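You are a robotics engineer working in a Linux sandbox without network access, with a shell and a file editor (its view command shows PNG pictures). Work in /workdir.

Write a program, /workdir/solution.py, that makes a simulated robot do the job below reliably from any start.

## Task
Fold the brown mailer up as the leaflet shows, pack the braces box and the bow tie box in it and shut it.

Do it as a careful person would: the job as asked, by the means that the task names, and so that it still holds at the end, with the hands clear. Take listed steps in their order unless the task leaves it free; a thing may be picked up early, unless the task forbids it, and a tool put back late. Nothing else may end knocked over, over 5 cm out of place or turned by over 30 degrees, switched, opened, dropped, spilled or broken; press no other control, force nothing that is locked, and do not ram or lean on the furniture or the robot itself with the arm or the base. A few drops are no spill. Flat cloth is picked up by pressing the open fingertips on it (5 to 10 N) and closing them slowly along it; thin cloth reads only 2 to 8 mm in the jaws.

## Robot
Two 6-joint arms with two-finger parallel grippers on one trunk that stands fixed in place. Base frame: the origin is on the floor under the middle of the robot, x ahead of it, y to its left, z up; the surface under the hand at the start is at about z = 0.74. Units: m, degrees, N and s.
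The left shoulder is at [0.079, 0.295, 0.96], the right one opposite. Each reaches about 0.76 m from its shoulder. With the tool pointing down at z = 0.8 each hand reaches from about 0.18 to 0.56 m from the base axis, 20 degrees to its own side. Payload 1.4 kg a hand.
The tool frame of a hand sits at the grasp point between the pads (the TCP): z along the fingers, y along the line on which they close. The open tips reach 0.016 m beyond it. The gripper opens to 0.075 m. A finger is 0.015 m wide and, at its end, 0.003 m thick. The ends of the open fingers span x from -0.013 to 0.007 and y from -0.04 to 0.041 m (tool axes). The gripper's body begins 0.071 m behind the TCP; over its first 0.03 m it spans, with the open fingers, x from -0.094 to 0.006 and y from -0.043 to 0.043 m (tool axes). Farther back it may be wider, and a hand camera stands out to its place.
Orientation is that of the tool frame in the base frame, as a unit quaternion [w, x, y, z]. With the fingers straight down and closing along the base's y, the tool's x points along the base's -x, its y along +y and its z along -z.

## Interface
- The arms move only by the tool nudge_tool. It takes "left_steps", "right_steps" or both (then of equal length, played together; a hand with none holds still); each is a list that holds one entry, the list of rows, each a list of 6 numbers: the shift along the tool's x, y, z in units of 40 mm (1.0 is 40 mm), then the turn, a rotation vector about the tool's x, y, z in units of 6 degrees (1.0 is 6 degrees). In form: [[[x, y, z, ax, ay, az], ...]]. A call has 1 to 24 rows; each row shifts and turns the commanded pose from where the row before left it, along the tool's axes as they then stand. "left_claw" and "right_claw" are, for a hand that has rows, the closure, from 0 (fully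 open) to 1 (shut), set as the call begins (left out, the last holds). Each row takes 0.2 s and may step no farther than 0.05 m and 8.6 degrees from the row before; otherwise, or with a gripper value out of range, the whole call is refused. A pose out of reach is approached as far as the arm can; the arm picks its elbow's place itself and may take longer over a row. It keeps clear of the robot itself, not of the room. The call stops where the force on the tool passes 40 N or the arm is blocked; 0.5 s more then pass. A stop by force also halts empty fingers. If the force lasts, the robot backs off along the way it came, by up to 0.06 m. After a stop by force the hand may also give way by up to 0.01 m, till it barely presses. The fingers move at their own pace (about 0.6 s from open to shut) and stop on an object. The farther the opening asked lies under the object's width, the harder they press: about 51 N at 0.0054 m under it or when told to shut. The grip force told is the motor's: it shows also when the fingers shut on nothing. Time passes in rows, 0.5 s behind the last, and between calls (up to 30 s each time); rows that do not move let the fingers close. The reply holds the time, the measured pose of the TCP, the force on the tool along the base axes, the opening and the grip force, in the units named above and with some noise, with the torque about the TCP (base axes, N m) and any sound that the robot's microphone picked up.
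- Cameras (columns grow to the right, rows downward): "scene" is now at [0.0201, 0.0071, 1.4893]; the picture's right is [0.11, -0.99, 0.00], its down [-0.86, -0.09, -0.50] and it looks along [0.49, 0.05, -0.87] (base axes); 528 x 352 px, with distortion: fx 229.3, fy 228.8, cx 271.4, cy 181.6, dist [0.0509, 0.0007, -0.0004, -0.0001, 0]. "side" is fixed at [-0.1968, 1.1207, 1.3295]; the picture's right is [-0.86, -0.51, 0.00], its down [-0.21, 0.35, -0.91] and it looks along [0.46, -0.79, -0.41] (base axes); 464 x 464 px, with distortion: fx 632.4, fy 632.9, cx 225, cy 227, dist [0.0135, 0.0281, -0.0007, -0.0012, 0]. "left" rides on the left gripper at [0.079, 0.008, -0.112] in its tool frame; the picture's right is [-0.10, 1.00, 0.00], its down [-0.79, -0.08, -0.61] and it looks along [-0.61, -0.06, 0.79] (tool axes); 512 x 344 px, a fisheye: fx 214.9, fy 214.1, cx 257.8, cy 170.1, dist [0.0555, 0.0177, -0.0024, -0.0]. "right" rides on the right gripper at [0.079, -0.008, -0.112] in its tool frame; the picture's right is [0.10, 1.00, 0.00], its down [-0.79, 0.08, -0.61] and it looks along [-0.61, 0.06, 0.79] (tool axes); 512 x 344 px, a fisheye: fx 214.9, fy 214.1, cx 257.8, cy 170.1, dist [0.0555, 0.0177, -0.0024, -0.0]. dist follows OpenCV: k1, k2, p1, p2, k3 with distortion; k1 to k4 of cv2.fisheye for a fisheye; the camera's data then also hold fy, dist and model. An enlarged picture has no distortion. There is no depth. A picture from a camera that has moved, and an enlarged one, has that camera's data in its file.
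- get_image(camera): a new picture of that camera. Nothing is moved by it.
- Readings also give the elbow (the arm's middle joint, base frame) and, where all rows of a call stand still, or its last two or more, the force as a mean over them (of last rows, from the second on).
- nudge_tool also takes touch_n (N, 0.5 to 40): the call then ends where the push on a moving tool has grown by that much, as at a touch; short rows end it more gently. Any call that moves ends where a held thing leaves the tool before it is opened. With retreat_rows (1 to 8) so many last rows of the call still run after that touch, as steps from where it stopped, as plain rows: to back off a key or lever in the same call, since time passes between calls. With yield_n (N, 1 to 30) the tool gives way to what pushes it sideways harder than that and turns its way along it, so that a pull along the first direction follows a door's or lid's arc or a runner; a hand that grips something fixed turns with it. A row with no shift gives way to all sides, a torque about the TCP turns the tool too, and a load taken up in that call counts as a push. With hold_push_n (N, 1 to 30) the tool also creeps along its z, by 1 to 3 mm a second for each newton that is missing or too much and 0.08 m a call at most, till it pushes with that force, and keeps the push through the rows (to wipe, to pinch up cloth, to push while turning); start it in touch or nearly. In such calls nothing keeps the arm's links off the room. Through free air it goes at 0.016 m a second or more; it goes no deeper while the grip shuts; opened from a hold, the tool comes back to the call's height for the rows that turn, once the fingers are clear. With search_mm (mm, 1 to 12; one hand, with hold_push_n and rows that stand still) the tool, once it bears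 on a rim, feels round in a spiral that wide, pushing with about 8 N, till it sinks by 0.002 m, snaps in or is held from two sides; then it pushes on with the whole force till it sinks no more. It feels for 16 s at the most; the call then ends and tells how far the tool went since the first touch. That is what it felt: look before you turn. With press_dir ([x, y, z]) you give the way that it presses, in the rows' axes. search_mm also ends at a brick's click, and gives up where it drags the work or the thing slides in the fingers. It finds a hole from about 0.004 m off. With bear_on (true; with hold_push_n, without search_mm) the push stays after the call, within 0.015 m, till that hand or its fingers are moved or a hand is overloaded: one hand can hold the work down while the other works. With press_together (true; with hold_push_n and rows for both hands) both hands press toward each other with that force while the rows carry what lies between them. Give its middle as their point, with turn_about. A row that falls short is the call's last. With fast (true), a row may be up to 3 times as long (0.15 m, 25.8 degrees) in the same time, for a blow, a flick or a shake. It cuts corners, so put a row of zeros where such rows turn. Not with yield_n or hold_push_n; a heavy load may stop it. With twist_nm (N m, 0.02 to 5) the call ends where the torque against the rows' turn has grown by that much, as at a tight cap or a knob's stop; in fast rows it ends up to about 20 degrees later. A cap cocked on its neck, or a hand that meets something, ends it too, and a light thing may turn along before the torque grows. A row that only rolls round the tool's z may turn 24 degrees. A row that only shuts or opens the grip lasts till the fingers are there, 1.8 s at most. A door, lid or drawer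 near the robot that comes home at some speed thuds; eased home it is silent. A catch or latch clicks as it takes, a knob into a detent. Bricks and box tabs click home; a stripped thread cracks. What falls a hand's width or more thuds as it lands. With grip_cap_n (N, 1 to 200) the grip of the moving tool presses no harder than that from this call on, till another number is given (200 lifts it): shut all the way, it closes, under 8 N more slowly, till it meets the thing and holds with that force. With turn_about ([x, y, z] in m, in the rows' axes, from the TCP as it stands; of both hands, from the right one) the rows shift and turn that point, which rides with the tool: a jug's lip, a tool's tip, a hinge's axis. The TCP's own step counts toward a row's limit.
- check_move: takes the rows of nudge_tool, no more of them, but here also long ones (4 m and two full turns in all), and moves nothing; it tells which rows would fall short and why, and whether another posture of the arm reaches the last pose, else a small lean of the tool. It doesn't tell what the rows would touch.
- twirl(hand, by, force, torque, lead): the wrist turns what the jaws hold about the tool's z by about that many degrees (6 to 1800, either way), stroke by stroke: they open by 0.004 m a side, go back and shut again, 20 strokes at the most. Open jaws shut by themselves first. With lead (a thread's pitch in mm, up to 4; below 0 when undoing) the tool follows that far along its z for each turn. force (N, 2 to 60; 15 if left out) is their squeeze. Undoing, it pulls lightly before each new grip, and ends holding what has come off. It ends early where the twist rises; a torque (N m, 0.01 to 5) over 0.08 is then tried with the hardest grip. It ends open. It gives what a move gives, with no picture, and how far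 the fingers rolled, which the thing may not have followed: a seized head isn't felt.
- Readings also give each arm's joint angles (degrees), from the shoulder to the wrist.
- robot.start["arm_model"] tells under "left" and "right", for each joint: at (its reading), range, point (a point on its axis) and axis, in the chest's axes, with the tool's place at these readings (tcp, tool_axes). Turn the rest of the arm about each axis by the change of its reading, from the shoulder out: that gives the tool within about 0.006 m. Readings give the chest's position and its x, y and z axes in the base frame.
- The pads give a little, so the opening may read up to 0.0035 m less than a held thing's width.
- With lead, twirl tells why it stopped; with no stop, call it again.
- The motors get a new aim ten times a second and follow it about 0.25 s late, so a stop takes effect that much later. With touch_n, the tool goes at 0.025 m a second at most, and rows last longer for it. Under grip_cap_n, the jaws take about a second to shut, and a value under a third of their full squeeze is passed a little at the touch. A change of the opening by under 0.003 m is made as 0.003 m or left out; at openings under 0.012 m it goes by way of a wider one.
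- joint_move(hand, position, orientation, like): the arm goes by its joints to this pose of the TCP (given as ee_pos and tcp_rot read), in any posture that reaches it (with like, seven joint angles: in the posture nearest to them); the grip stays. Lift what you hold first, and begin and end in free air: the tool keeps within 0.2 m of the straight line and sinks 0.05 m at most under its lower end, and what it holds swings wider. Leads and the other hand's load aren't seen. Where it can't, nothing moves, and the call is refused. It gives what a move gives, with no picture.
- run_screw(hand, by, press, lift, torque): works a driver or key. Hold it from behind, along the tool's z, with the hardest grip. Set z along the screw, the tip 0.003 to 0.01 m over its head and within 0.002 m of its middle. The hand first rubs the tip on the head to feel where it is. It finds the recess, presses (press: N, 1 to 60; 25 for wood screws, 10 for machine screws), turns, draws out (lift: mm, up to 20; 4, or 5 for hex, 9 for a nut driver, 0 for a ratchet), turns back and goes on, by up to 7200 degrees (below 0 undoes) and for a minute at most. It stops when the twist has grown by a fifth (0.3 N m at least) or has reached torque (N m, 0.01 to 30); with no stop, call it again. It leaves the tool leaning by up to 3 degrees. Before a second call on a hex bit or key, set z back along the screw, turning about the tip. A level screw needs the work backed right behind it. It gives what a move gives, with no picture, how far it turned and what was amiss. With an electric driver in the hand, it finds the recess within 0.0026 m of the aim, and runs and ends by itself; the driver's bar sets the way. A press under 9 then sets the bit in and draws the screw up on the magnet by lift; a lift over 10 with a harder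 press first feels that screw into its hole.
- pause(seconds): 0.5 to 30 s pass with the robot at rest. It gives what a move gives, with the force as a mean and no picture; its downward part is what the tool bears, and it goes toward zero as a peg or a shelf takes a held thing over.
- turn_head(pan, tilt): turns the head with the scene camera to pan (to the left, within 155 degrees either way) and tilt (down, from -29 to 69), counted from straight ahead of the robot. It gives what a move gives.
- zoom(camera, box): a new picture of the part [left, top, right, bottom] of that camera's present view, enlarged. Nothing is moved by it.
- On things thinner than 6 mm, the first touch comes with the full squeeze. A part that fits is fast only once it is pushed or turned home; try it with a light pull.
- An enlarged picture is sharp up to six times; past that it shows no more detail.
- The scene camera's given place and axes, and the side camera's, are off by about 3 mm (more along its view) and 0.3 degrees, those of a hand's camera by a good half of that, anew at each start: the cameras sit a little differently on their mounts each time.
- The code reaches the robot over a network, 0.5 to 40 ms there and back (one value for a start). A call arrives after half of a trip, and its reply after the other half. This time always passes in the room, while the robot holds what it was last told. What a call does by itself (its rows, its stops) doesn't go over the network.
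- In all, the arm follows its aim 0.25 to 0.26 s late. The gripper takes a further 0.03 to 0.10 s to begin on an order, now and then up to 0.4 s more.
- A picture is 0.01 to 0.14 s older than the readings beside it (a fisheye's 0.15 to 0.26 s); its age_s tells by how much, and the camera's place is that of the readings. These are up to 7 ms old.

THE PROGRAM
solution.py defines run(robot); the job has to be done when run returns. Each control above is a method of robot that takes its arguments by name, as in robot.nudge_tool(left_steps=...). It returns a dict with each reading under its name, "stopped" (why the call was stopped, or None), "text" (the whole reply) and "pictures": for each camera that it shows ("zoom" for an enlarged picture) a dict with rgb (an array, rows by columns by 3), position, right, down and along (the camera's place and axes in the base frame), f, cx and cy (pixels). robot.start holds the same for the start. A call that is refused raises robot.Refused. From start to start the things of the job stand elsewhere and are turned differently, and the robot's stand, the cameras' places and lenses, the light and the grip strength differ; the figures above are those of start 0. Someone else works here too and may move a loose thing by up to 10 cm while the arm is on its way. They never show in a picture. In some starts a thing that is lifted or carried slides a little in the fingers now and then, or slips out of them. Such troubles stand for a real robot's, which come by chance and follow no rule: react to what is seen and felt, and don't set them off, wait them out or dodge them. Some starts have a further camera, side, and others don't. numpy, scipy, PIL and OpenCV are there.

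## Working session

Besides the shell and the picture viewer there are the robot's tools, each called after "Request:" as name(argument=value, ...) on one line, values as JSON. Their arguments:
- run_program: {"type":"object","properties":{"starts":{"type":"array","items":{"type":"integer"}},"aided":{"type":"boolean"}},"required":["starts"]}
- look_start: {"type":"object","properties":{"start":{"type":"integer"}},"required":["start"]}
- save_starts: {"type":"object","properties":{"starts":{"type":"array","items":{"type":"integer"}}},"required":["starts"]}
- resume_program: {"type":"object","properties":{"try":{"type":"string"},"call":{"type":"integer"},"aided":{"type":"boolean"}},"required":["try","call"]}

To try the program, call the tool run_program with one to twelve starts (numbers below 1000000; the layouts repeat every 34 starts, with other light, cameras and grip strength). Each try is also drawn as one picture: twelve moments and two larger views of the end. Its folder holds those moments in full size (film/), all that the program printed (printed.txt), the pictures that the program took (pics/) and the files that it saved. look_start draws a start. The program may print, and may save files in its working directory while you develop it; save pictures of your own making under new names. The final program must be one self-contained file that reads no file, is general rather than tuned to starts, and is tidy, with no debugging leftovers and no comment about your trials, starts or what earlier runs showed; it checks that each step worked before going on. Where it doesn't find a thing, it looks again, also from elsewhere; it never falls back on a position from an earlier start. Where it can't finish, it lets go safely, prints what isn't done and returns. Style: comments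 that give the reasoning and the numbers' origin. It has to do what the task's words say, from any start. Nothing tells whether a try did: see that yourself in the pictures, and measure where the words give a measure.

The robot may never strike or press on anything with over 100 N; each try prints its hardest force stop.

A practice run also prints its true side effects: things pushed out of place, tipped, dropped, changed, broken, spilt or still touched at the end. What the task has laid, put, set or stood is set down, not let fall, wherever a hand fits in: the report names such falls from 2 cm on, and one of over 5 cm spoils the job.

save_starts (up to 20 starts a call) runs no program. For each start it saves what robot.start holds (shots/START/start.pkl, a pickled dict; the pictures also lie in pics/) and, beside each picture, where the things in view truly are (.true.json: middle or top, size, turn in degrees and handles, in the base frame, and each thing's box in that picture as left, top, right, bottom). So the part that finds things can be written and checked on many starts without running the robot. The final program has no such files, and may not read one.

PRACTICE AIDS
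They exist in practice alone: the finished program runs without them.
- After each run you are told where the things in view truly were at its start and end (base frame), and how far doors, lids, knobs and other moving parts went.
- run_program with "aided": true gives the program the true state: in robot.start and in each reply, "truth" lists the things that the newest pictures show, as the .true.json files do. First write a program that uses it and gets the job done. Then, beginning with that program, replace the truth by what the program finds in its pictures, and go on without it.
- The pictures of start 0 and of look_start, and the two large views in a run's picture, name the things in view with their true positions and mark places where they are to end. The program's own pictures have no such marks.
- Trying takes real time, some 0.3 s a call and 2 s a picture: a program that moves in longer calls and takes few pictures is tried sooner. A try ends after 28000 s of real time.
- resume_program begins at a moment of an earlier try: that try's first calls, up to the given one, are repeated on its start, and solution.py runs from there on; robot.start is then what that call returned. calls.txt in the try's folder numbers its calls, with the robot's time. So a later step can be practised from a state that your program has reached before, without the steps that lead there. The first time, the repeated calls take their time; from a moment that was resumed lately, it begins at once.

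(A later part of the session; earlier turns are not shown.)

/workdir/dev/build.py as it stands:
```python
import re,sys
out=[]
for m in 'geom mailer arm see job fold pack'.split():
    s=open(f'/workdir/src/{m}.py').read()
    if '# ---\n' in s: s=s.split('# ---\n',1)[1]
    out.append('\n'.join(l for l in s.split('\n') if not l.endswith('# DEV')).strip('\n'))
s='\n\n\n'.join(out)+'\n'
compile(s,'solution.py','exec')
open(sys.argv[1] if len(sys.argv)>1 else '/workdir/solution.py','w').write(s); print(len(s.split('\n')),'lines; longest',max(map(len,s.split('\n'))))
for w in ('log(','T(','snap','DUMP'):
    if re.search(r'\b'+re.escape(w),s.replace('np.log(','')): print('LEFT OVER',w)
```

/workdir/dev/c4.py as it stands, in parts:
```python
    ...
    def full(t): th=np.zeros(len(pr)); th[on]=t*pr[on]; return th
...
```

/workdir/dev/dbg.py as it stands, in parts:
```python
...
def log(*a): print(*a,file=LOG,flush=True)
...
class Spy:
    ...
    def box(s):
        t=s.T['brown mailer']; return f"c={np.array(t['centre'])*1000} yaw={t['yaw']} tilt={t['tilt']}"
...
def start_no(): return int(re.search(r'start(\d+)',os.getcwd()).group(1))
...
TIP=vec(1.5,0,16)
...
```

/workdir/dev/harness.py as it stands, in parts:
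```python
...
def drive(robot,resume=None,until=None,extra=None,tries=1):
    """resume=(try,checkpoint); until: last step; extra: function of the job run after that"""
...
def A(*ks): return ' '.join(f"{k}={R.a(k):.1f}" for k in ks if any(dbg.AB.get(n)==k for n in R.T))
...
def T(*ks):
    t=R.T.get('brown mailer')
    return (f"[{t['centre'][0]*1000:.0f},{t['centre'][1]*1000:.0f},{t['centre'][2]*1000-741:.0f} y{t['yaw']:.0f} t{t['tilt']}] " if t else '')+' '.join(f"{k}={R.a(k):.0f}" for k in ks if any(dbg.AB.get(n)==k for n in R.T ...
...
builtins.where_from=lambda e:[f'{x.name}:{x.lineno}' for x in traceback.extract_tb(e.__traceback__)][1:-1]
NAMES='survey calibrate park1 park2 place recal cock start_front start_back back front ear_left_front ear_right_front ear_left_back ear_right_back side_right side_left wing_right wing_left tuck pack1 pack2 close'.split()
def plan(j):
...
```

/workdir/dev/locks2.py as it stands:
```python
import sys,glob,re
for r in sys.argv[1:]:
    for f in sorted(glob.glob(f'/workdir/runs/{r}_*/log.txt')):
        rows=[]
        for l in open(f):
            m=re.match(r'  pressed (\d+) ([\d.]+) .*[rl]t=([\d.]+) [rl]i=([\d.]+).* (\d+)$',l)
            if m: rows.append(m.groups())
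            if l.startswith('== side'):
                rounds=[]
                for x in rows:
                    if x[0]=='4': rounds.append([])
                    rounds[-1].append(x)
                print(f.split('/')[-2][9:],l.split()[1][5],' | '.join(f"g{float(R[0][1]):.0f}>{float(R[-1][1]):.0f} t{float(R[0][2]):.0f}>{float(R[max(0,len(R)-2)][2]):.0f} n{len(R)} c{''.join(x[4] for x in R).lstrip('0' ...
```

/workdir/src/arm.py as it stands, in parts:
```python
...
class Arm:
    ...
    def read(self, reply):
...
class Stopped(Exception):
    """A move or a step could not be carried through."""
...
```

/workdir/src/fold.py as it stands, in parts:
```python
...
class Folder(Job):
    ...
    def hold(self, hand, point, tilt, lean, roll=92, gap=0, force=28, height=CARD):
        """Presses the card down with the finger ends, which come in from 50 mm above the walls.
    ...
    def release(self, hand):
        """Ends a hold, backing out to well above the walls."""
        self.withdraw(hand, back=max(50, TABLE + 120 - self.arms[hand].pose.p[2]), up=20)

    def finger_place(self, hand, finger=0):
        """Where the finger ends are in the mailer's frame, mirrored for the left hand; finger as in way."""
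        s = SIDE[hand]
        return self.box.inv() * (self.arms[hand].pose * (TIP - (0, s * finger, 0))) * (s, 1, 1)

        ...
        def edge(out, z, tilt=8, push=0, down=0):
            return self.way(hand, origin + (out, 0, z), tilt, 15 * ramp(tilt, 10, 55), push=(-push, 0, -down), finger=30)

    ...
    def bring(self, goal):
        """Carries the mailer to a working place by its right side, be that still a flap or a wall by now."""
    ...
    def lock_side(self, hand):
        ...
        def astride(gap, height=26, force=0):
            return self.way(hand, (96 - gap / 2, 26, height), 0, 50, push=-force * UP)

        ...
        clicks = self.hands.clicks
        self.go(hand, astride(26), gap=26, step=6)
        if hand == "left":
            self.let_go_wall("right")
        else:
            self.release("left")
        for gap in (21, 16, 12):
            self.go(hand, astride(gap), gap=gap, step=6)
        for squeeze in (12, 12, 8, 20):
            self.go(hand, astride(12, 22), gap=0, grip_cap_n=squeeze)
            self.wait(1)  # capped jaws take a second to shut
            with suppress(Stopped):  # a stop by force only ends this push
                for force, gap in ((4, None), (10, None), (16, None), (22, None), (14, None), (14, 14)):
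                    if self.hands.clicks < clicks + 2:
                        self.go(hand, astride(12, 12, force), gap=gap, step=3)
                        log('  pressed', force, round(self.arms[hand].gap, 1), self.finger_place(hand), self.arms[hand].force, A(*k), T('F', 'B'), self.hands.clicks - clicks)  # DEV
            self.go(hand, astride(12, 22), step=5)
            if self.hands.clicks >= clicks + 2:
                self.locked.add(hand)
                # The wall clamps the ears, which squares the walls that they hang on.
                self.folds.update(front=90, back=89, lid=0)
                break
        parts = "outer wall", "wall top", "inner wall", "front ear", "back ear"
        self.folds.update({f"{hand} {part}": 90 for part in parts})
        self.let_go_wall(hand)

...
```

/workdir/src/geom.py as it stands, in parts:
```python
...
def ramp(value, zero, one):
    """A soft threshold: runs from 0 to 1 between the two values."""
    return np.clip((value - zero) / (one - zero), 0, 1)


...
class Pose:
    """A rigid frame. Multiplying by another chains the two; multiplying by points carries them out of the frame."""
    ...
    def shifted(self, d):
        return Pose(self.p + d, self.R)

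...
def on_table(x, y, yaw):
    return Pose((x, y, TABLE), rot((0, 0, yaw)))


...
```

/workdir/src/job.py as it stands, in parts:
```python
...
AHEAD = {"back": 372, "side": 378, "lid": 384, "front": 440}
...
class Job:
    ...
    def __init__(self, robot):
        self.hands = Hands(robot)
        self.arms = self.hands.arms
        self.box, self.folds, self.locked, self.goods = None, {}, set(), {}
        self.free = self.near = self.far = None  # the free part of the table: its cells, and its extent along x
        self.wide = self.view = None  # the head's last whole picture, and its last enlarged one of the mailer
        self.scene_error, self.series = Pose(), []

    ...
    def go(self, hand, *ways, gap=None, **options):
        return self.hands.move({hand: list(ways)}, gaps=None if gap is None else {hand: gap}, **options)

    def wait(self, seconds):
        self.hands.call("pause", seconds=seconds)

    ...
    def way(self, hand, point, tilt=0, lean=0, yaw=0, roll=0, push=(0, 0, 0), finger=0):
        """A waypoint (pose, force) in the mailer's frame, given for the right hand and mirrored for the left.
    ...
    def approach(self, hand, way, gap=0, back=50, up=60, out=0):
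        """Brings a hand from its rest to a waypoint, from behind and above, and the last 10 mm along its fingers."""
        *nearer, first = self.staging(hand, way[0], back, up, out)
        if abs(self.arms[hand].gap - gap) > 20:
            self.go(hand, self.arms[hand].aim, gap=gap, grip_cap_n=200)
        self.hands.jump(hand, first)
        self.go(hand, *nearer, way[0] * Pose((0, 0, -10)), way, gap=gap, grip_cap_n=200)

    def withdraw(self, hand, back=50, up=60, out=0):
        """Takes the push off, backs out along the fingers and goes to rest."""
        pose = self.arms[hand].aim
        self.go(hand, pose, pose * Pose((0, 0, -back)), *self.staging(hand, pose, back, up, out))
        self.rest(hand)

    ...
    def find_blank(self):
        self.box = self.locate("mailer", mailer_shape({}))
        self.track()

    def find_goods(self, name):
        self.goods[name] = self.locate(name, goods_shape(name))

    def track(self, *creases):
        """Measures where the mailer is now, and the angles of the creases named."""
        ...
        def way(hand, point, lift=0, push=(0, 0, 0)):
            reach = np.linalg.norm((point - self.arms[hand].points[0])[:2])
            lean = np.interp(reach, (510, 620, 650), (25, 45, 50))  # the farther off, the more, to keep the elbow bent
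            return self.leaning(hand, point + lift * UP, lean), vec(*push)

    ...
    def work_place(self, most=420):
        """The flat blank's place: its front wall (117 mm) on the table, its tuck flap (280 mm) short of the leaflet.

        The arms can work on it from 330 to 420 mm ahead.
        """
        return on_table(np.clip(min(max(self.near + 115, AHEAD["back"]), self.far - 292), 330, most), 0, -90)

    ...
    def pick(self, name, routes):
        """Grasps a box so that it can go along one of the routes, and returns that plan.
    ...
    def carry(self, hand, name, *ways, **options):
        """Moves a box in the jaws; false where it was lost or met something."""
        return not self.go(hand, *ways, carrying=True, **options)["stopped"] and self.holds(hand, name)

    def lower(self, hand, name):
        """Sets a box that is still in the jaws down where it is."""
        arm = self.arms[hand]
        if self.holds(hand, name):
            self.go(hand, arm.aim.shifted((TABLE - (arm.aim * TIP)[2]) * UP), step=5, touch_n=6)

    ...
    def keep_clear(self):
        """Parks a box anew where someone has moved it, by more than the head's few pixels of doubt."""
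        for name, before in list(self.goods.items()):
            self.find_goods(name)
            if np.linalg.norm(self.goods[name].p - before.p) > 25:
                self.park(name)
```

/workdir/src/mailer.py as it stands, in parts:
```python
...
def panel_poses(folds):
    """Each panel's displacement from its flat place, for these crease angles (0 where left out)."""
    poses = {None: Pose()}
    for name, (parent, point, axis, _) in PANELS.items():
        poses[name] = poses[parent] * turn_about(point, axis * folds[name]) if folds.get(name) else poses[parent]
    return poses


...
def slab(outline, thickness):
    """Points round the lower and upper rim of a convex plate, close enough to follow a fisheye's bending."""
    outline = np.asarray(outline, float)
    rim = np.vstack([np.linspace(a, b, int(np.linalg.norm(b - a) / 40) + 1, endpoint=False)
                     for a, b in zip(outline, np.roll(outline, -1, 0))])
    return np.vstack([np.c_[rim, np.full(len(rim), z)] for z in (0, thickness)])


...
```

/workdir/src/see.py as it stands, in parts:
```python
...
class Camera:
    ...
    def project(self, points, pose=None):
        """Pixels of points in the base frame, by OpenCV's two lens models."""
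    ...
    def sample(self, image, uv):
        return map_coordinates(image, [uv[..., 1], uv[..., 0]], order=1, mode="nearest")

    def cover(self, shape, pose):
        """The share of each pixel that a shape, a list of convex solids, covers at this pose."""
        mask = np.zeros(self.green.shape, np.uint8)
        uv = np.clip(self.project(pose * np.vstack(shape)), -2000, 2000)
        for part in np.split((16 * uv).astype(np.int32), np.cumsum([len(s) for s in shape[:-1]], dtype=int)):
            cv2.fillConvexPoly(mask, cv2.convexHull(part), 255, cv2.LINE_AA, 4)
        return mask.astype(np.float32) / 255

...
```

```bash
cd /workdir; cat > src/pack.py <<'E'
from fold import *
# ---
# ---------------------------------------------------------------- Packing, shutting and the order of the work

TRIES = 3


class Packer(Folder):
    def is_packed(self, name):
        """Whether the box's colour shows in the mailer's mouth: lying flat in there, it fills about 0.3 of it."""
        mouth = self.view.cover([slab([(80, 50), (-80, 50), (-80, -50), (80, -50)], 0)], self.box.shifted(RIM * UP))
        log('  share', name, round(np.average(self.view.looks_like[name], weights=mouth), 2))  # DEV
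        return np.average(self.view.looks_like[name], weights=mouth) > 0.1

    def pack(self, name, height):
        """Lays a box in the middle of the mailer, on whatever is there up to this height.

        It travels low as far as the mailer's side, crosses 18 mm above the rim and 15 mm toward the front, where
        the gripper clears the lid, and is let go only once it bears on its support. The jaws then open by no more
        than they need, for want of room.
        """
        self.find_goods(name)
        side, over = 230 * np.sign((self.box.inv() * self.goods[name].p)[0]), RIM + 18
        stops = [(side, -15, 16), (side, -15, over), (0, -15, over), (0, 3, over), (0, 3, height + 10), (0, 3, height + 1)]
        hand, grasp, route = self.pick(name, [[self.box * Pose(stop, rot((4, 0, 0))) for stop in stops]])
        arm, ways = self.arms[hand], [stop * grasp for stop in route]
        done = (self.carry(hand, name, arm.aim.shifted(16 * UP), *ways[:4], step=20)
                and self.carry(hand, name, ways[4], (ways[5], -2 * UP), step=6))
        log('  down', done, hand, arm.gap, self.finger_place(hand), T(), R.T[name]['centre'], R.T[name]['tilt'])  # DEV
        if not done:
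            self.lower(hand, name)
        self.go(hand, arm.aim, gap=GOODS[name][1] + 7)
        high = arm.aim.shifted((ways[3].p[2] + 20 - arm.aim.p[2]) * UP)
        way_out = ways[2:0:-1] if abs(self.finger_place(hand)[0]) < 150 else []  # from over the mailer, the way it came
        self.go(hand, high, *[way.shifted(20 * UP) for way in way_out], step=15)
        self.rest(hand)

    def fork(self, lid, radius, gap=75, lean=14, push=(0, 0, 0)):
        """The waypoint with the far finger behind the lid, radius from its hinge, and the near one before the tuck flap.

        While the lid leans back farther than the finger, it is the lid's top edge that bears on the finger's flank.
        """
        frame = panel_poses({"back": 89, "lid": lid})["lid"]
        spot = frame * (5, 117.5 + radius, 0)
        if lid < lean:
            spot = frame * (5, 227.2, 0) + (109.7 - radius) * vec(0, sin(lean), -cos(lean))
        pose, push = self.way("right", spot, 15, lean, roll=90, push=push)
        return pose.shifted(self.box.R @ rot((0, 15, 0)) @ rot((lean, 0, 0)) @ (0, -gap / 2, 0)), push

    def close_lid(self):
        """Shuts the lid with the wings inside the side walls and the tuck flap inside the front wall.

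        The 53 mm tuck flap on the 110 mm lid sweeps a circle of 122 mm, which is wider than the mouth. So at 51
        degrees, just before it would land on the front wall, the jaws close and curl it in; they open again once its
        edge is inside, at 71 degrees. The left hand meanwhile presses on the side wall's top, out of the wing's way.
        """
        k = ('B', 'lid', 'tuck', 'rw', 'lw', 'F')  # DEV
        arm = self.arms["right"]
        self.hold("left", (88, -22), 60, 6, roll=0, force=20, height=RIM)
        if self.finger_place("left")[2] < RIM - 16:  # twice what the fingers flex under this force
            raise Stopped("the hand slipped off the side wall")
        pose, push = self.fork(-48, 92)
        self.approach("right", (pose.shifted(self.box.R @ (0, 10, 0)), push), gap=75, back=70, up=35)
        self.go("right", *[self.fork(lid, radius, 75, lean, (0, -2 * cos(lid), -2 * sin(lid))) for lid, radius, lean in
                           ((-26, 85, 12), (0, 85, 8), (15, 88, 2), (30, 88, -2), (44, 84, -2), (51, 68, 3))], step=10)
        log('  over', T(*k), arm.force)  # DEV
        # The flap's edge has only a few mm to spare here, so most of the lag that is read is added to the next aim.
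        offset = np.zeros(3)
        for lid, radius, gap, lean in ((51, 67, 58, 4), (51, 66, 44, 6), (57, 66, 44, 12), (64, 66, 44, 19),
                                       (71, 66, 44, 24), (76, 66, 49, 14), (80, 68, 56, 5), (84, 72, 70, -2)):
            pose, push = self.fork(lid, radius, gap, lean, -4 * UP)
            self.go("right", (pose.shifted(offset), push), gap=gap, step=6, turn=4)
            miss = pose * TIP - arm.pose * TIP
            offset[:2] += 0.7 * miss[:2]
            log('  ', lid, T(*k), arm.force, round(arm.gap), miss)  # DEV
        self.release("left")
        self.go("right", self.fork(90, 75, 75, -5, -10 * UP), gap=75, step=6)
        self.folds.update(lid=90, tuck=90)
        self.withdraw("right", back=30, up=70)
        log('  tucked', T(*k))  # DEV
        # The flap's friction holds the lid only when it is right home, so it gets a last push near its front edge.
        self.track()
        self.hold("right", (0, -32), 12, 12, force=22, height=RIM)
        self.wait(3)
        log('  pressed home', T(*k))  # DEV
        self.release("right")
        log('  end', T(*k))  # DEV

    def is_shut(self):
        """Whether the lid is evenly lit over the whole 113 mm of the mouth, along two strips near its sides.

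        Seen from the head, each 10 degrees that it stands open leave a dark band of 10 mm along the front wall.
        """
        x, y = np.meshgrid(np.r_[-75:-67, 68:76], np.arange(-70.0, 70))
        uv = self.view.project(self.box * np.c_[x.ravel(), y.ravel(), np.full(x.size, RIM)]).reshape(*x.shape, 2)
        light, card = (self.view.sample(image, uv) for image in (self.view.green, self.view.looks_like["mailer"]))
        lit = (card * ramp(light / np.median(light[40:100], 0), 0.7, 0.9)).sum(0).mean()
        log('  lit', round(lit, 1))  # DEV
        return self.folds["lid"] > 30 and lit > 107.5

    # ---- Checking and trying again

    def clear_hands(self):
        """After a mishap: lets go and backs each hand out along its fingers, the one that holds the work down last.

        The moves are short and each may fail, so that a finger that is caught on the card can work itself free.
        """
        for hand in sorted(HANDS, key=lambda h: -self.arms[h].push[2]):
            arm = self.arms[hand]
            if (arm.pose * TIP)[2] < TABLE + 240:  # lower than at rest
                with suppress(Stopped):
                    self.go(hand, arm.aim)
                    if 1 < arm.gap < 60:
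                        self.go(hand, arm.aim, gap=arm.gap + 15)
                for _ in range(2):
                    with suppress(Stopped):
                        self.go(hand, arm.aim * Pose((0, 0, -30)), step=10)
                for _ in range(3):
                    with suppress(Stopped):
                        self.go(hand, arm.aim.shifted(30 * UP))
            self.rest(hand)

    def insist(self, step, *arguments):
        """Repeats a step on the flat blank that checks its own result."""
        for _ in range(TRIES - 1):
            try:
                return step(*arguments)
            except Stopped as trouble:  # DEV
                log('  TROUBLE', trouble, where_from(trouble))  # DEV
                self.clear_hands()  # DEV
                self.find_blank()  # DEV
            except Stopped:
                self.clear_hands()
                self.find_blank()
        return step(*arguments)

    def achieve(self, done, place, creases, step, *arguments):
        """Repeats a step at its working place until it is done; the creases that it moves are measured after each try."""
        for _ in range(TRIES):
            if done():
                return
            try:
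                if self.folds.get("tuck", 0) < 45:  # after that the goods are due to be packed
                    self.keep_clear()
                if place:
                    self.bring(on_table(place, 0, -90))
                step(*arguments)
            except Stopped as trouble:  # DEV
                log('  TROUBLE', trouble, where_from(trouble))  # DEV
                self.clear_hands()  # DEV
            except Stopped:
                self.clear_hands()
            self.track(*creases)
        if not done():
            raise Stopped(f"it did not hold in {TRIES} tries")

    def bend(self, crease, least, place, others, step, *arguments):
        """Repeats a step until the crease is measured at this angle or more."""
        try:
            self.achieve(lambda: self.folds.get(crease, 0) >= least, place, [crease, *others], step, *arguments)
        except Stopped:
            if self.folds.get(crease, 0) < 0.9 * least:  # the later folds pull in one that stays a few degrees short
                raise

    def steps(self):
        """The whole job, as (aim, method, its arguments).

        Each least angle is what its fold should leave, less the 5 to 8 degrees by which the head may misjudge it.
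        """
        yield "find the blank and the goods", self.survey
        yield "calibrate the arms", self.insist, self.calibrate
        for name in GOODS:
            yield f"clear the {name} from the working place", self.insist, self.park, name
        yield "slide the blank to the working place", self.insist, self.place_blank
        # The errors change with posture, so a second series is taken where the work is done.
        yield "calibrate the arms there", self.insist, self.calibrate

        near, far = self.work_place(AHEAD["back"]).p[0], self.work_place().p[0]
        yield "lift a side flap's edge", self.bend, "right wall top", 18, None, [], self.cock_side, "right"
        yield "start the front wall", self.bend, "front", 17, far, [], self.start_wall, "front"
        yield "start the back wall", self.bend, "back", 17, near, ["right wall top"], self.start_wall, "back"
        ears = {wall: [f"{hand} {wall} ear" for hand in HANDS] for wall in ("front", "back")}
        yield "raise the back wall", self.bend, "back", 84, near, ["lid", *ears["back"]], self.fold_back
        yield "raise the front wall", self.bend, "front", 78, AHEAD["front"], ears["front"], self.fold_front
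        for wall, least in (("front", 78), ("back", 84)):
            for hand, ear in zip(HANDS, ears[wall]):
                yield f"fold the {ear}", self.bend, ear, 76, AHEAD[wall], [wall], self.turn_ear, hand, wall
            yield f"square the {wall} wall", self.bend, wall, least, AHEAD[wall], [], self.square_wall, wall
        for hand, place in (("right", AHEAD["back"]), ("left", AHEAD["side"])):
            creases = [f"{hand} {part}" for part in ("outer wall", "wall top", "inner wall")]
            yield f"lock the {hand} wall", self.achieve, lambda: hand in self.locked, place, creases, self.fold_side, hand
        place = AHEAD["lid"]
        for hand in ("right", "left"):
            yield f"fold the {hand} wing", self.bend, f"{hand} wing", 86, place, ["lid"], self.fold_wing, hand
        yield "fold the tuck flap", self.bend, "tuck", 76, place, [], self.fold_tuck

        height = CARD
        for name in GOODS:
            yield f"pack the {name}", self.achieve, lambda: self.is_packed(name), place, [], self.pack, name, height
            height += GOODS[name][2]
        yield "shut the lid", self.achieve, self.is_shut, place, ["lid"], self.close_lid


def run(robot):
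    job = Packer(robot)
    steps = job.steps()
    for aim, step, *arguments in steps:
        try:
            step(*arguments)
        except Exception as trouble:  # whatever went wrong, the hands must not stay on the work
            with suppress(Stopped):
                job.clear_hands()
            rest = ", ".join(later for later, *_ in steps)
            print(f"Could not {aim}: {trouble}." + (f" Not done either: {rest}." if rest else ""))
            return
    print("The mailer is folded, packed and shut.")
E
python3 - <<'E'
s=open('/workdir/src/pack.py').read()
s=s.replace('''        near, far = self.work_place(AHEAD["back"]).p[0], self.work_place().p[0]
''','''        near, far = self.work_place(AHEAD["back"]).p[0], self.work_place().p[0]
''')
open('/workdir/src/pack.py','w').write(s)
s=open('/workdir/src/job.py').read()
s=s.replace('''        self.free = self.near = self.far = None  # the free part of the table: its cells, and its extent along x
''','''        self.free, self.near, self.far = None, 0, 0  # the free part of the table: its cells, and its extent along x
''')
open('/workdir/src/job.py','w').write(s)
s=open('/workdir/dev/harness.py').read()
s=s.replace("ear_right_front ear_left_back ear_right_back side_right","ear_right_front sq_front ear_left_back ear_right_back sq_back side_right")
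open('/workdir/dev/harness.py','w').write(s)

s=open('/workdir/src/fold.py').read()
a=s.index('        for squeeze in (12, 12, 8, 20):'); b=s.index('            if self.hands.clicks >= clicks + 2:')
s=s[:a]+'''        for squeeze in (20, 30, 40, 12, 20, 30, 8, 40):
            self.go(hand, astride(12, 22), gap=0, grip_cap_n=squeeze)
            self.wait(1)  # capped jaws take a second to shut
            log('  squeezed', squeeze, round(self.arms[hand].gap, 1), A(*k))  # DEV
            with suppress(Stopped):  # a stop by force only ends this push
                for force, gap in ((4, None), (10, None), (16, None), (22, None), (14, None), (14, 14)):
                    if self.hands.clicks < clicks + 2:
                        self.go(hand, astride(12, 12, force), gap=gap, step=3)
                        log('  pressed', force, round(self.arms[hand].gap, 1), self.finger_place(hand), self.arms[hand].force, A(*k), T('F', 'B'), self.hands.clicks - clicks)  # DEV
            self.go(hand, astride(12, 22), step=5)
'''+s[b:]
open('/workdir/src/fold.py','w').write(s)
E
cat > solution.py <<'E'
import sys; sys.path[:0]=['/workdir/dev']
from harness import *
def run(robot): drive(robot,resume=(f'101_start{start_no()}','ear_right_back'),until='side_left',tries=1)
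E
grep -H '== ear_right_back' runs/101_*/log.txt | cut -c6-; python3 dev/build.py /tmp/x.py
```

```text
101_start34/log.txt:== ear_right_back call 383 t 576
101_start35/log.txt:== ear_right_back call 376 t 577
101_start36/log.txt:== ear_right_back call 383 t 572
101_start37/log.txt:== ear_right_back call 383 t 573
101_start38/log.txt:== ear_right_back call 385 t 583
101_start39/log.txt:== ear_right_back call 381 t 570
101_start40/log.txt:== ear_right_back call 436 t 656
101_start43/log.txt:== ear_right_back call 398 t 610
101_start44/log.txt:== ear_right_back call 402 t 597
101_start53/log.txt:== ear_right_back call 411 t 613
1826 lines; longest 127
```

Request:
resume_program(try="101_start34", call=383, aided=true)

```text
start 34: the program ran to its end; ended at 758 s after 128 calls; force stops 0; side effects: none; picture: runs/102_start34/film.png
truly, at the start (base frame, m): brown mailer middle [0.463, 0.097, 0.741], turned -152.0 degrees; braces box middle [0.426, -0.341, 0.749], turned 78.0 degrees; brown mailer inside top [0.465, 0.094, 0.743], turned -152.0 degrees; bow tie box middle [0.434, 0.474, 0.749], turned 112.0 degrees; brown mailer right front ear middle [0.321, 0.119, 0.741], turned to -0.0 degrees (shut 90.0, open 0.0); brown mailer front wall middle [0.422, 0.174, 0.741], turned to 0.0 degrees (shut 90.0, open 0.0); brown mailer right outer wall middle [0.353, 0.039, 0.741], turned to -0.0 degrees (shut 90.0, open 0.0); brown mailer right wall top middle [0.323, 0.024, 0.741], turned to 0.0 degrees (shut 90.0, open 0.0); brown mailer right inner wall middle [0.294, 0.008, 0.741], turned to 0.0 degrees (shut 90.0, open 0.0); brown mailer right back ear middle [0.401, -0.032, 0.741], turned to 0.0 degrees (shut 90.0, open 0.0); brown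 mailer left front ear middle [0.524, 0.227, 0.741], turned to -0.0 degrees (shut 90.0, open 0.0); brown mailer back wall middle [0.503, 0.02, 0.741], turned to -0.0 degrees (shut 90.0, open 0.0); brown mailer left outer wall middle [0.572, 0.155, 0.741], turned to -0.0 degrees (shut 90.0, open 0.0); brown mailer left wall top middle [0.602, 0.171, 0.741], turned to 0.0 degrees (shut 90.0, open 0.0); brown mailer right lid wing middle [0.451, -0.104, 0.741], turned to 0.0 degrees (shut 90.0, open 0.0); brown mailer left back ear middle [0.604, 0.075, 0.741], turned to 0.0 degrees (shut 90.0, open 0.0)
truly, at the end (base frame, m): brown mailer middle [0.394, 0.005, 0.741], turned -89.0 degrees; braces box middle [0.429, -0.376, 0.749], turned 0.0 degrees; brown mailer inside top [0.398, 0.005, 0.743], turned -89.0 degrees; bow tie box middle [0.434, 0.474, 0.749], turned 112.0 degrees; brown mailer left lid wing middle [0.451, 0.11, 0.858], turned to 0.2 degrees (shut 90.0, open 0.0); brown mailer right lid wing middle [0.454, -0.099, 0.858], turned to 0.2 degrees (shut 90.0, open 0.0); brown mailer left wall top middle [0.392, 0.095, 0.802], turned to 91.3 degrees (shut 90.0, open 0.0); brown mailer right wall top middle [0.395, -0.085, 0.802], turned to 91.6 degrees (shut 90.0, open 0.0); brown mailer left front ear middle [0.36, 0.095, 0.771], turned to 89.5 degrees (shut 90.0, open 0.0); brown mailer left outer wall middle [0.392, 0.099, 0.772], turned to 89.5 degrees (shut 90.0, open 0.0); brown mailer right front ear middle [0.363, -0.085, 0.771], turned to 89.5 degrees (shut 90.0, open 0.0); brown mailer left inner wall middle [0.392, 0.092, 0.772], turned to 88.1 degrees (shut 90.0, open 0.0); brown mailer right outer wall middle [0.395, -0.088, 0.772], turned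 to 89.5 degrees (shut 90.0, open 0.0); brown mailer left back ear middle [0.424, 0.096, 0.771], turned to 89.5 degrees (shut 90.0, open 0.0); brown mailer right inner wall middle [0.395, -0.081, 0.772], turned to 87.7 degrees (shut 90.0, open 0.0); brown mailer right back ear middle [0.427, -0.085, 0.771], turned to 89.5 degrees (shut 90.0, open 0.0)
truly, parts that move: brown mailer right front ear turns from 90 (shut) to 0 (open) degrees: -0 at the start, -21.7 to 148.2 on the way, 89.5 at the end; brown mailer front wall turns from 90 (shut) to 0 (open) degrees: 0 at the start, 0 to 144.4 on the way, 89 at the end; brown mailer right outer wall turns from 90 (shut) to 0 (open) degrees: -0 at the start, -0.3 to 90.3 on the way, 89.5 at the end; brown mailer right wall top turns from 90 (shut) to 0 (open) degrees: 0 at the start, 0 to 98.5 on the way, 91.6 at the end; brown mailer right inner wall turns from 90 (shut) to 0 (open) degrees: 0 at the start, -1.8 to 110.6 on the way, 87.7 at the end; brown mailer right back ear turns from 90 (shut) to 0 (open) degrees: 0 at the start, -51.2 to 137.6 on the way, 89.5 at the end; brown mailer left front ear turns from 90 (shut) to 0 (open) degrees: -0 at the start, -13.9 to 147 on the way, 89.5 at the end; brown mailer back wall turns from 90 (shut) to 0 (open) degrees: -0 at the start, -0.3 to 153.9 on the way, 89 at the end
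```

Request:
resume_program(try="101_start53", call=411, aided=true)

```text
start 53: the program ran to its end; ended at 782 s after 119 calls; force stops 3, the hardest at 40 N; side effects: none; picture: runs/103_start53/film.png
truly, at the start (base frame, m): brown mailer middle [0.353, 0.096, 0.741], turned 38.0 degrees; braces box middle [0.46, -0.17, 0.749], turned 164.0 degrees; brown mailer inside top [0.35, 0.099, 0.743], turned 38.0 degrees; bow tie box middle [0.495, 0.344, 0.749], turned 132.0 degrees; brown mailer left front ear middle [0.316, -0.043, 0.741], turned to -0.0 degrees (shut 90.0, open 0.0); brown mailer left wall top middle [0.229, -0.002, 0.741], turned to 0.0 degrees (shut 90.0, open 0.0); brown mailer left outer wall middle [0.256, 0.019, 0.741], turned to -0.0 degrees (shut 90.0, open 0.0); brown mailer left inner wall middle [0.203, -0.023, 0.741], turned to 0.0 degrees (shut 90.0, open 0.0); brown mailer left back ear middle [0.21, 0.092, 0.741], turned to 0.0 degrees (shut 90.0, open 0.0); brown mailer front wall middle [0.407, 0.028, 0.741], turned to 0.0 degrees (shut 90.0, open 0.0); brown mailer back wall middle [0.299, 0.164, 0.741], turned to -0.0 degrees (shut 90.0, open 0.0); brown mailer left lid wing middle [0.163, 0.167, 0.741], turned to 0.0 degrees (shut 90.0, open 0.0); brown mailer right front ear middle [0.496, 0.1, 0.741], turned to -0.0 degrees (shut 90.0, open 0.0); brown mailer lid middle [0.246, 0.231, 0.741], turned to -0.0 degrees (shut 90.0, open 0.0); brown mailer right outer wall middle [0.45, 0.173, 0.741], turned to -0.0 degrees (shut 90.0, open 0.0); brown mailer right lid wing middle [0.327, 0.296, 0.741], turned to 0.0 degrees (shut 90.0, open 0.0)
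truly, at the end (base frame, m): brown mailer middle [0.384, 0.011, 0.741], turned -90.0 degrees; braces box middle [0.454, -0.376, 0.749], turned -180.0 degrees; brown mailer inside top [0.388, 0.011, 0.743], turned -90.0 degrees; bow tie box middle [0.485, 0.371, 0.749], turned 179.0 degrees; brown mailer left lid wing middle [0.442, 0.116, 0.858], turned to 0.4 degrees (shut 90.0, open 0.0); brown mailer right lid wing middle [0.443, -0.093, 0.858], turned to 0.2 degrees (shut 90.0, open 0.0); brown mailer left wall top middle [0.384, 0.101, 0.802], turned to 92.9 degrees (shut 90.0, open 0.0); brown mailer left front ear middle [0.352, 0.101, 0.771], turned to 89.5 degrees (shut 90.0, open 0.0); brown mailer left outer wall middle [0.384, 0.105, 0.772], turned to 89.5 degrees (shut 90.0, open 0.0); brown mailer right wall top middle [0.384, -0.079, 0.802], turned to 92.9 degrees (shut 90.0, open 0.0); brown mailer left inner wall middle [0.384, 0.097, 0.772], turned to 86.5 degrees (shut 90.0, open 0.0); brown mailer left back ear middle [0.416, 0.101, 0.771], turned to 89.5 degrees (shut 90.0, open 0.0); brown mailer right front ear middle [0.352, -0.079, 0.771], turned to 89.5 degrees (shut 90.0, open 0.0); brown mailer right outer wall middle [0.384, -0.082, 0.772], turned to 89.5 degrees (shut 90.0, open 0.0); brown mailer right inner wall middle [0.384, -0.075, 0.772], turned to 86.5 degrees (shut 90.0, open 0.0)
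truly, parts that move: brown mailer left front ear turns from 90 (shut) to 0 (open) degrees: -0 at the start, -18.9 to 146.5 on the way, 89.5 at the end; brown mailer left wall top turns from 90 (shut) to 0 (open) degrees: 0 at the start, -0.1 to 99.5 on the way, 92.9 at the end; brown mailer left outer wall turns from 90 (shut) to 0 (open) degrees: -0 at the start, -0 to 90.3 on the way, 89.5 at the end; brown mailer left inner wall turns from 90 (shut) to 0 (open) degrees: 0 at the start, 0 to 110 on the way, 86.5 at the end; brown mailer left back ear turns from 90 (shut) to 0 (open) degrees: 0 at the start, -47.7 to 140.9 on the way, 89.5 at the end; brown mailer front wall turns from 90 (shut) to 0 (open) degrees: 0 at the start, 0 to 146.2 on the way, 89 at the end; brown mailer back wall turns from 90 (shut) to 0 (open) degrees: -0 at the start, -0.2 to 153.7 on the way, 89 at the end; brown mailer left lid wing turns from 90 (shut) to 0 (open) degrees: 0 at the start, 0 to 0.6 on the way, 0.4 at the end
```

```bash
cd /workdir; python3 dev/locks2.py 102 103; grep -h 'squeezed\|STOP' runs/10[23]_*/log.txt; grep -h '  pressed' runs/102_*/log.txt | cut -c1-125 | head -14
```

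```text
34 r g14>15 t74>72 n6 c | g9>14 t70>71 n6 c | g9>14 t70>70 n6 c2
34 l g12>15 t72>71 n6 c | g9>14 t76>77 n6 c2
53 r g10>10 t70>70 n5 c | g8>14 t70>71 n6 c2
53 l g12>12 t72>72 n5 c | g9>14 t71>74 n6 c2
  squeezed 20 15.4 ro=89.0 rt=78.7 ri=90.4
  squeezed 30 8.8 ro=90.0 rt=69.5 ri=110.6
  squeezed 40 8.8 ro=90.0 rt=69.6 ri=110.5
  squeezed 20 13.6 lo=89.2 lt=75.1 li=96.1
  squeezed 30 8.8 lo=89.8 lt=75.3 li=104.9
  squeezed 20 12.9 ro=89.4 rt=72.5 ri=100.6
  squeezed 30 8.5 ro=90.0 rt=69.7 ri=110.4
  squeezed 20 13.6 lo=89.2 lt=74.8 li=96.7
  squeezed 30 8.8 lo=90.0 lt=70.1 li=110.0
  pressed 4 13.6 [81.3 37.8 26. ] [-3.6 -1.2 15.5] ro=89.2 rt=74.1 ri=97.8 [391,14,0 y-91 t0] F=86 B=86 0
  pressed 10 12.9 [82.4 36.8 24.2] [-6.  -1.1 19.2] ro=89.3 rt=73.5 ri=98.9 [391,14,0 y-91 t0] F=86 B=86 0
  pressed 16 12.9 [84.2 33.2 20.2] [-3.  -1.2 24.2] ro=89.3 rt=73.1 ri=99.7 [392,14,0 y-91 t0] F=86 B=86 0
  pressed 22 12.9 [84.9 31.4 16.7] [-1.1  0.1 24.2] ro=89.3 rt=72.7 ri=100.3 [392,14,0 y-91 t0] F=86 B=86 0
  pressed 14 12.6 [83.6 34.8 22.3] [-5.1 -0.6 21.9] ro=89.4 rt=72.3 ri=101.0 [392,14,0 y-91 t0] F=86 B=86 0
  pressed 14 15.0 [86.4 25.2 12. ] [-0.4 -0.8 20.9] ro=90.1 rt=71.1 ri=102.1 [396,8,1 y-95 t0] F=86 B=86 0
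  pressed 4 8.8 [90.4 28.7 17.5] [-5.7 -1.6 12.9] ro=90.0 rt=69.9 ri=110.2 [387,6,0 y-90 t0] F=86 B=85 0
  pressed 10 8.8 [90.6 27.2 15.8] [-3.7 -1.5 18.7] ro=90.0 rt=70.0 ri=110.1 [387,6,0 y-90 t0] F=86 B=85 0
  pressed 16 8.8 [92.  25.9 14.2] [-4.9  1.  22. ] ro=90.0 rt=70.2 ri=109.9 [387,6,1 y-90 t0] F=86 B=85 0
  pressed 22 8.8 [93.9 22.6  9.8] [-1.7 -0.4 22. ] ro=90.1 rt=70.6 ri=109.5 [387,6,0 y-90 t0] F=86 B=85 0
  pressed 14 8.8 [91.6 26.7 14.7] [-3.7  2.3 17.9] ro=90.0 rt=70.9 ri=109.2 [387,6,1 y-90 t0] F=86 B=85 0
  pressed 14 13.6 [90.8 25.  13.2] [-0.7 -0.4 21.1] ro=89.8 rt=70.3 ri=107.9 [387,5,0 y-90 t0] F=86 B=85 0
  pressed 4 8.8 [89.1 29.3 17.9] [-6.3 -2.3 16.5] ro=90.0 rt=69.8 ri=110.2 [389,7,1 y-90 t0] F=86 B=85 0
  pressed 10 8.8 [89.8 28.  16.3] [-5.7  0.5 18.8] ro=90.0 rt=70.0 ri=110.1 [389,8,1 y-90 t0] F=86 B=85 0
```

```bash
cd /workdir; python3 - <<'E'
s=open('/workdir/src/fold.py').read()
a=s.index('        for squeeze in (20, 30, 40, 12'); b=s.index('            with suppress(Stopped):  # a stop by force only')
s=s[:a]+'''        for light in (9, 9, 6, 12, 6, 9):
            for squeeze in (32, light):
                self.go(hand, astride(12, 22), gap=0, grip_cap_n=squeeze)
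                self.wait(1)  # capped jaws take a second to shut
                log('  squeezed', squeeze, round(self.arms[hand].gap, 1), A(*k))  # DEV
'''+s[b:]
open('/workdir/src/fold.py','w').write(s)
E
```

```text
(no output)
```

Request:
resume_program(try="101_start34", call=383, aided=true)

```text
start 34: the program ran to its end; ended at 752 s after 122 calls; force stops 0; side effects: none; picture: runs/104_start34/film.png
truly, at the start (base frame, m): brown mailer middle [0.463, 0.097, 0.741], turned -152.0 degrees; braces box middle [0.426, -0.341, 0.749], turned 78.0 degrees; brown mailer inside top [0.465, 0.094, 0.743], turned -152.0 degrees; bow tie box middle [0.434, 0.474, 0.749], turned 112.0 degrees; brown mailer right front ear middle [0.321, 0.119, 0.741], turned to -0.0 degrees (shut 90.0, open 0.0); brown mailer front wall middle [0.422, 0.174, 0.741], turned to 0.0 degrees (shut 90.0, open 0.0); brown mailer right outer wall middle [0.353, 0.039, 0.741], turned to -0.0 degrees (shut 90.0, open 0.0); brown mailer right wall top middle [0.323, 0.024, 0.741], turned to 0.0 degrees (shut 90.0, open 0.0); brown mailer right inner wall middle [0.294, 0.008, 0.741], turned to 0.0 degrees (shut 90.0, open 0.0); brown mailer right back ear middle [0.401, -0.032, 0.741], turned to 0.0 degrees (shut 90.0, open 0.0); brown mailer left front ear middle [0.524, 0.227, 0.741], turned to -0.0 degrees (shut 90.0, open 0.0); brown mailer back wall middle [0.503, 0.02, 0.741], turned to -0.0 degrees (shut 90.0, open 0.0); brown mailer left outer wall middle [0.572, 0.155, 0.741], turned to -0.0 degrees (shut 90.0, open 0.0); brown mailer left wall top middle [0.602, 0.171, 0.741], turned to 0.0 degrees (shut 90.0, open 0.0); brown mailer right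 lid wing middle [0.451, -0.104, 0.741], turned to 0.0 degrees (shut 90.0, open 0.0); brown mailer left back ear middle [0.604, 0.075, 0.741], turned to 0.0 degrees (shut 90.0, open 0.0)
truly, at the end (base frame, m): brown mailer middle [0.378, 0.01, 0.741], turned -90.0 degrees; braces box middle [0.429, -0.376, 0.749], turned 0.0 degrees; brown mailer inside top [0.382, 0.01, 0.743], turned -90.0 degrees; bow tie box middle [0.434, 0.474, 0.749], turned 112.0 degrees; brown mailer left lid wing middle [0.438, 0.114, 0.858], turned to 0.2 degrees (shut 90.0, open 0.0); brown mailer right lid wing middle [0.436, -0.095, 0.858], turned to 0.2 degrees (shut 90.0, open 0.0); brown mailer left wall top middle [0.379, 0.1, 0.802], turned to 91.7 degrees (shut 90.0, open 0.0); brown mailer left front ear middle [0.347, 0.1, 0.771], turned to 89.5 degrees (shut 90.0, open 0.0); brown mailer right wall top middle [0.378, -0.081, 0.803], turned to 83.3 degrees (shut 90.0, open 0.0); brown mailer left outer wall middle [0.379, 0.103, 0.772], turned to 89.5 degrees (shut 90.0, open 0.0); brown mailer left inner wall middle [0.379, 0.096, 0.772], turned to 87.6 degrees (shut 90.0, open 0.0); brown mailer left back ear middle [0.411, 0.1, 0.771], turned to 89.5 degrees (shut 90.0, open 0.0); brown mailer right front ear middle [0.346, -0.08, 0.771], turned to 89.5 degrees (shut 90.0, open 0.0); brown mailer right outer wall middle [0.378, -0.084, 0.772], turned to 89.6 degrees (shut 90.0, open 0.0); brown mailer right inner wall middle [0.378, -0.077, 0.773], turned to 95.9 degrees (shut 90.0, open 0.0); brown mailer right back ear middle [0.41, -0.081, 0.771], turned to 89.5 degrees (shut 90.0, open 0.0)
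truly, parts that move: brown mailer right front ear turns from 90 (shut) to 0 (open) degrees: -0 at the start, -0 to 89.9 on the way, 89.5 at the end; brown mailer front wall turns from 90 (shut) to 0 (open) degrees: 0 at the start, 0 to 89.1 on the way, 89.1 at the end; brown mailer right outer wall turns from 90 (shut) to 0 (open) degrees: -0 at the start, -0 to 90.3 on the way, 89.6 at the end; brown mailer right wall top turns from 90 (shut) to 0 (open) degrees: 0 at the start, 0 to 98.4 on the way, 83.3 at the end; brown mailer right inner wall turns from 90 (shut) to 0 (open) degrees: 0 at the start, -1.8 to 109.6 on the way, 95.9 at the end; brown mailer right back ear turns from 90 (shut) to 0 (open) degrees: 0 at the start, 0 to 89.9 on the way, 89.5 at the end; brown mailer left front ear turns from 90 (shut) to 0 (open) degrees: -0 at the start, -0 to 89.9 on the way, 89.5 at the end; brown mailer back wall turns from 90 (shut) to 0 (open) degrees: -0 at the start, -0 to 92.2 on the way, 89 at the end
```

Request:
resume_program(try="101_start53", call=411, aided=true)

```text
start 53: the program ran to its end; ended at 800 s after 136 calls; force stops 0; side effects: none; picture: runs/105_start53/film.png
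truly, at the start (base frame, m): brown mailer middle [0.353, 0.096, 0.741], turned 38.0 degrees; braces box middle [0.46, -0.17, 0.749], turned 164.0 degrees; brown mailer inside top [0.35, 0.099, 0.743], turned 38.0 degrees; bow tie box middle [0.495, 0.344, 0.749], turned 132.0 degrees; brown mailer left front ear middle [0.316, -0.043, 0.741], turned to -0.0 degrees (shut 90.0, open 0.0); brown mailer left wall top middle [0.229, -0.002, 0.741], turned to 0.0 degrees (shut 90.0, open 0.0); brown mailer left outer wall middle [0.256, 0.019, 0.741], turned to -0.0 degrees (shut 90.0, open 0.0); brown mailer left inner wall middle [0.203, -0.023, 0.741], turned to 0.0 degrees (shut 90.0, open 0.0); brown mailer left back ear middle [0.21, 0.092, 0.741], turned to 0.0 degrees (shut 90.0, open 0.0); brown mailer front wall middle [0.407, 0.028, 0.741], turned to 0.0 degrees (shut 90.0, open 0.0); brown mailer back wall middle [0.299, 0.164, 0.741], turned to -0.0 degrees (shut 90.0, open 0.0); brown mailer left lid wing middle [0.163, 0.167, 0.741], turned to 0.0 degrees (shut 90.0, open 0.0); brown mailer right front ear middle [0.496, 0.1, 0.741], turned to -0.0 degrees (shut 90.0, open 0.0); brown mailer lid middle [0.246, 0.231, 0.741], turned to -0.0 degrees (shut 90.0, open 0.0); brown mailer right outer wall middle [0.45, 0.173, 0.741], turned to -0.0 degrees (shut 90.0, open 0.0); brown mailer right lid wing middle [0.327, 0.296, 0.741], turned to 0.0 degrees (shut 90.0, open 0.0)
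truly, at the end (base frame, m): brown mailer middle [0.381, 0.011, 0.741], turned -90.0 degrees; braces box middle [0.454, -0.376, 0.749], turned -180.0 degrees; brown mailer inside top [0.385, 0.011, 0.743], turned -90.0 degrees; bow tie box middle [0.485, 0.371, 0.749], turned 179.0 degrees; brown mailer left lid wing middle [0.441, 0.115, 0.858], turned to 0.4 degrees (shut 90.0, open 0.0); brown mailer right lid wing middle [0.44, -0.094, 0.858], turned to 0.2 degrees (shut 90.0, open 0.0); brown mailer left wall top middle [0.382, 0.101, 0.803], turned to 89.1 degrees (shut 90.0, open 0.0); brown mailer left front ear middle [0.35, 0.101, 0.771], turned to 89.5 degrees (shut 90.0, open 0.0); brown mailer right wall top middle [0.381, -0.079, 0.803], turned to 90.1 degrees (shut 90.0, open 0.0); brown mailer left outer wall middle [0.382, 0.104, 0.772], turned to 89.5 degrees (shut 90.0, open 0.0); brown mailer left inner wall middle [0.382, 0.097, 0.773], turned to 90.2 degrees (shut 90.0, open 0.0); brown mailer left back ear middle [0.414, 0.101, 0.771], turned to 89.5 degrees (shut 90.0, open 0.0); brown mailer right front ear middle [0.349, -0.079, 0.771], turned to 89.5 degrees (shut 90.0, open 0.0); brown mailer right outer wall middle [0.381, -0.083, 0.772], turned to 89.5 degrees (shut 90.0, open 0.0); brown mailer right inner wall middle [0.381, -0.075, 0.773], turned to 89.3 degrees (shut 90.0, open 0.0)
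truly, parts that move: brown mailer left front ear turns from 90 (shut) to 0 (open) degrees: -0 at the start, -0 to 89.8 on the way, 89.5 at the end; brown mailer left wall top turns from 90 (shut) to 0 (open) degrees: 0 at the start, -0.1 to 98.7 on the way, 89.1 at the end; brown mailer left outer wall turns from 90 (shut) to 0 (open) degrees: -0 at the start, -0 to 90.3 on the way, 89.5 at the end; brown mailer left inner wall turns from 90 (shut) to 0 (open) degrees: 0 at the start, -0.1 to 110 on the way, 90.2 at the end; brown mailer left back ear turns from 90 (shut) to 0 (open) degrees: 0 at the start, 0 to 89.8 on the way, 89.5 at the end; brown mailer front wall turns from 90 (shut) to 0 (open) degrees: 0 at the start, 0 to 89 on the way, 89 at the end; brown mailer back wall turns from 90 (shut) to 0 (open) degrees: -0 at the start, -0 to 92.1 on the way, 89 at the end; brown mailer left lid wing turns from 90 (shut) to 0 (open) degrees: 0 at the start, 0 to 0.5 on the way, 0.4 at the end
```

```bash
cd /workdir; python3 dev/locks2.py 104 105; grep -h 'squeezed\|STOP\|>>' runs/10[45]_*/log.txt | cut -c1-100; grep -h '  pressed' runs/104_*/log.txt | cut -c1-125 | head -8
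```

```text
34 r g15>15 t76>76 n6 c | g10>10 t69>69 n3 c2
34 l g13>16 t73>73 n6 c | g9>14 t72>74 n6 c2
53 r g10>13 t70>69 n6 c | g8>14 t68>69 n6 c | g9>14 t70>71 n6 c2
53 l g10>14 t70>69 n6 c | g9>14 t71>72 n6 c2
  squeezed 32 14.3 ro=89.1 rt=76.9 ri=93.3
  squeezed 9 14.7 ro=89.1 rt=76.4 ri=94.0
  squeezed 32 9.5 ro=89.9 rt=69.5 ri=109.3
  squeezed 9 9.5 ro=89.9 rt=69.3 ri=109.5
   >> 432  ['heard: click, click']
  squeezed 32 12.9 lo=89.4 lt=73.7 li=98.5
  squeezed 9 12.9 lo=89.3 lt=73.4 li=99.0
  squeezed 32 8.8 lo=89.9 lt=71.6 li=108.5
  squeezed 9 8.8 lo=89.9 lt=71.6 li=108.5
   >> 499  ['heard: click, click']
  squeezed 32 9.5 ro=89.8 rt=69.6 ri=108.7
  squeezed 9 9.9 ro=89.8 rt=69.5 ri=109.0
  squeezed 32 8.5 ro=90.1 rt=67.5 ri=112.5
  squeezed 9 8.5 ro=90.1 rt=67.5 ri=112.5
  squeezed 32 8.5 ro=90.0 rt=69.7 ri=110.4
  squeezed 6 8.5 ro=90.0 rt=69.6 ri=110.4
   >> 475  ['heard: click, click']
  squeezed 32 9.5 lo=89.8 lt=69.6 li=108.8
  squeezed 9 9.9 lo=89.9 lt=69.5 li=109.0
  squeezed 32 8.5 lo=90.0 lt=70.1 li=110.0
  squeezed 9 8.5 lo=90.0 lt=70.1 li=110.0
   >> 541  ['heard: click, click']
  pressed 4 14.7 [79.9 36.5 25. ] [-7.2 -1.1 17.6] ro=89.1 rt=76.2 ri=94.4 [390,15,0 y-90 t0] F=86 B=86 0
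  pressed 10 14.7 [80.6 34.8 22.9] [-4.   0.5 19.1] ro=89.1 rt=76.1 ri=94.5 [390,15,0 y-90 t0] F=86 B=86 0
  pressed 16 15.0 [82.2 32.4 19.1] [-1.7  0.5 20.4] ro=89.1 rt=76.0 ri=94.7 [390,15,0 y-90 t0] F=86 B=86 0
  pressed 22 14.7 [82.6 30.6 15.6] [ 3.5  2.4 19.7] ro=89.1 rt=75.9 ri=94.9 [390,15,0 y-90 t0] F=86 B=86 0
  pressed 14 14.7 [81.6 33.  19.3] [-1.5 -0.3 17. ] ro=89.1 rt=75.7 ri=95.1 [390,15,0 y-90 t0] F=86 B=86 0
  pressed 14 15.0 [81.9 32.2 18.2] [ 2.6  2.1 12.1] ro=89.1 rt=75.6 ri=95.3 [390,15,0 y-90 t0] F=86 B=86 0
  pressed 4 9.5 [85.7 33.5 21.6] [-5.3 -0.4 15. ] ro=89.9 rt=69.3 ri=109.6 [386,10,0 y-90 t0] F=86 B=86 0
  pressed 10 9.5 [86.9 32.2 19.5] [-2.6  1.2 16.4] ro=89.9 rt=69.3 ri=109.6 [386,10,1 y-90 t0] F=86 B=86 0
```

```bash
cd /workdir; python3 - <<'E'
s=open('/workdir/src/fold.py').read()
a=s.index('        for light in (9, 9, 6'); b=s.index('            if self.hands.clicks >= clicks + 2:')
s=s[:a]+'''        for light in (12, 8, 12, 20, 8, 12):
            for _ in range(4):
                self.go(hand, astride(12, 22), gap=0, grip_cap_n=32)
                self.wait(1)  # capped jaws take a second to shut
                log('  squeezed', round(self.arms[hand].gap, 1), A(*k))  # DEV
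                gap = self.arms[hand].gap
                self.go(hand, astride(12, 22), gap=gap + 4)
                if gap < 9.3:
                    break
            with suppress(Stopped):  # a stop by force only ends this push
                for force, gap in ((4, 13), (10, 0), (16, 0), (22, 0), (14, 0), (14, 13), (14, 0), (20, 0)):
                    if self.hands.clicks < clicks + 2:
                        self.go(hand, astride(12, 12, force), gap=gap, grip_cap_n=light, step=3)
                        log('  pressed', force, round(self.arms[hand].gap, 1), self.finger_place(hand), self.arms[hand].force, A(*k), T('F', 'B'), self.hands.clicks - clicks)  # DEV
            self.go(hand, astride(12, 22), gap=14, step=5)
'''+s[b:]
open('/workdir/src/fold.py','w').write(s)
E
```

```text
(no output)
```

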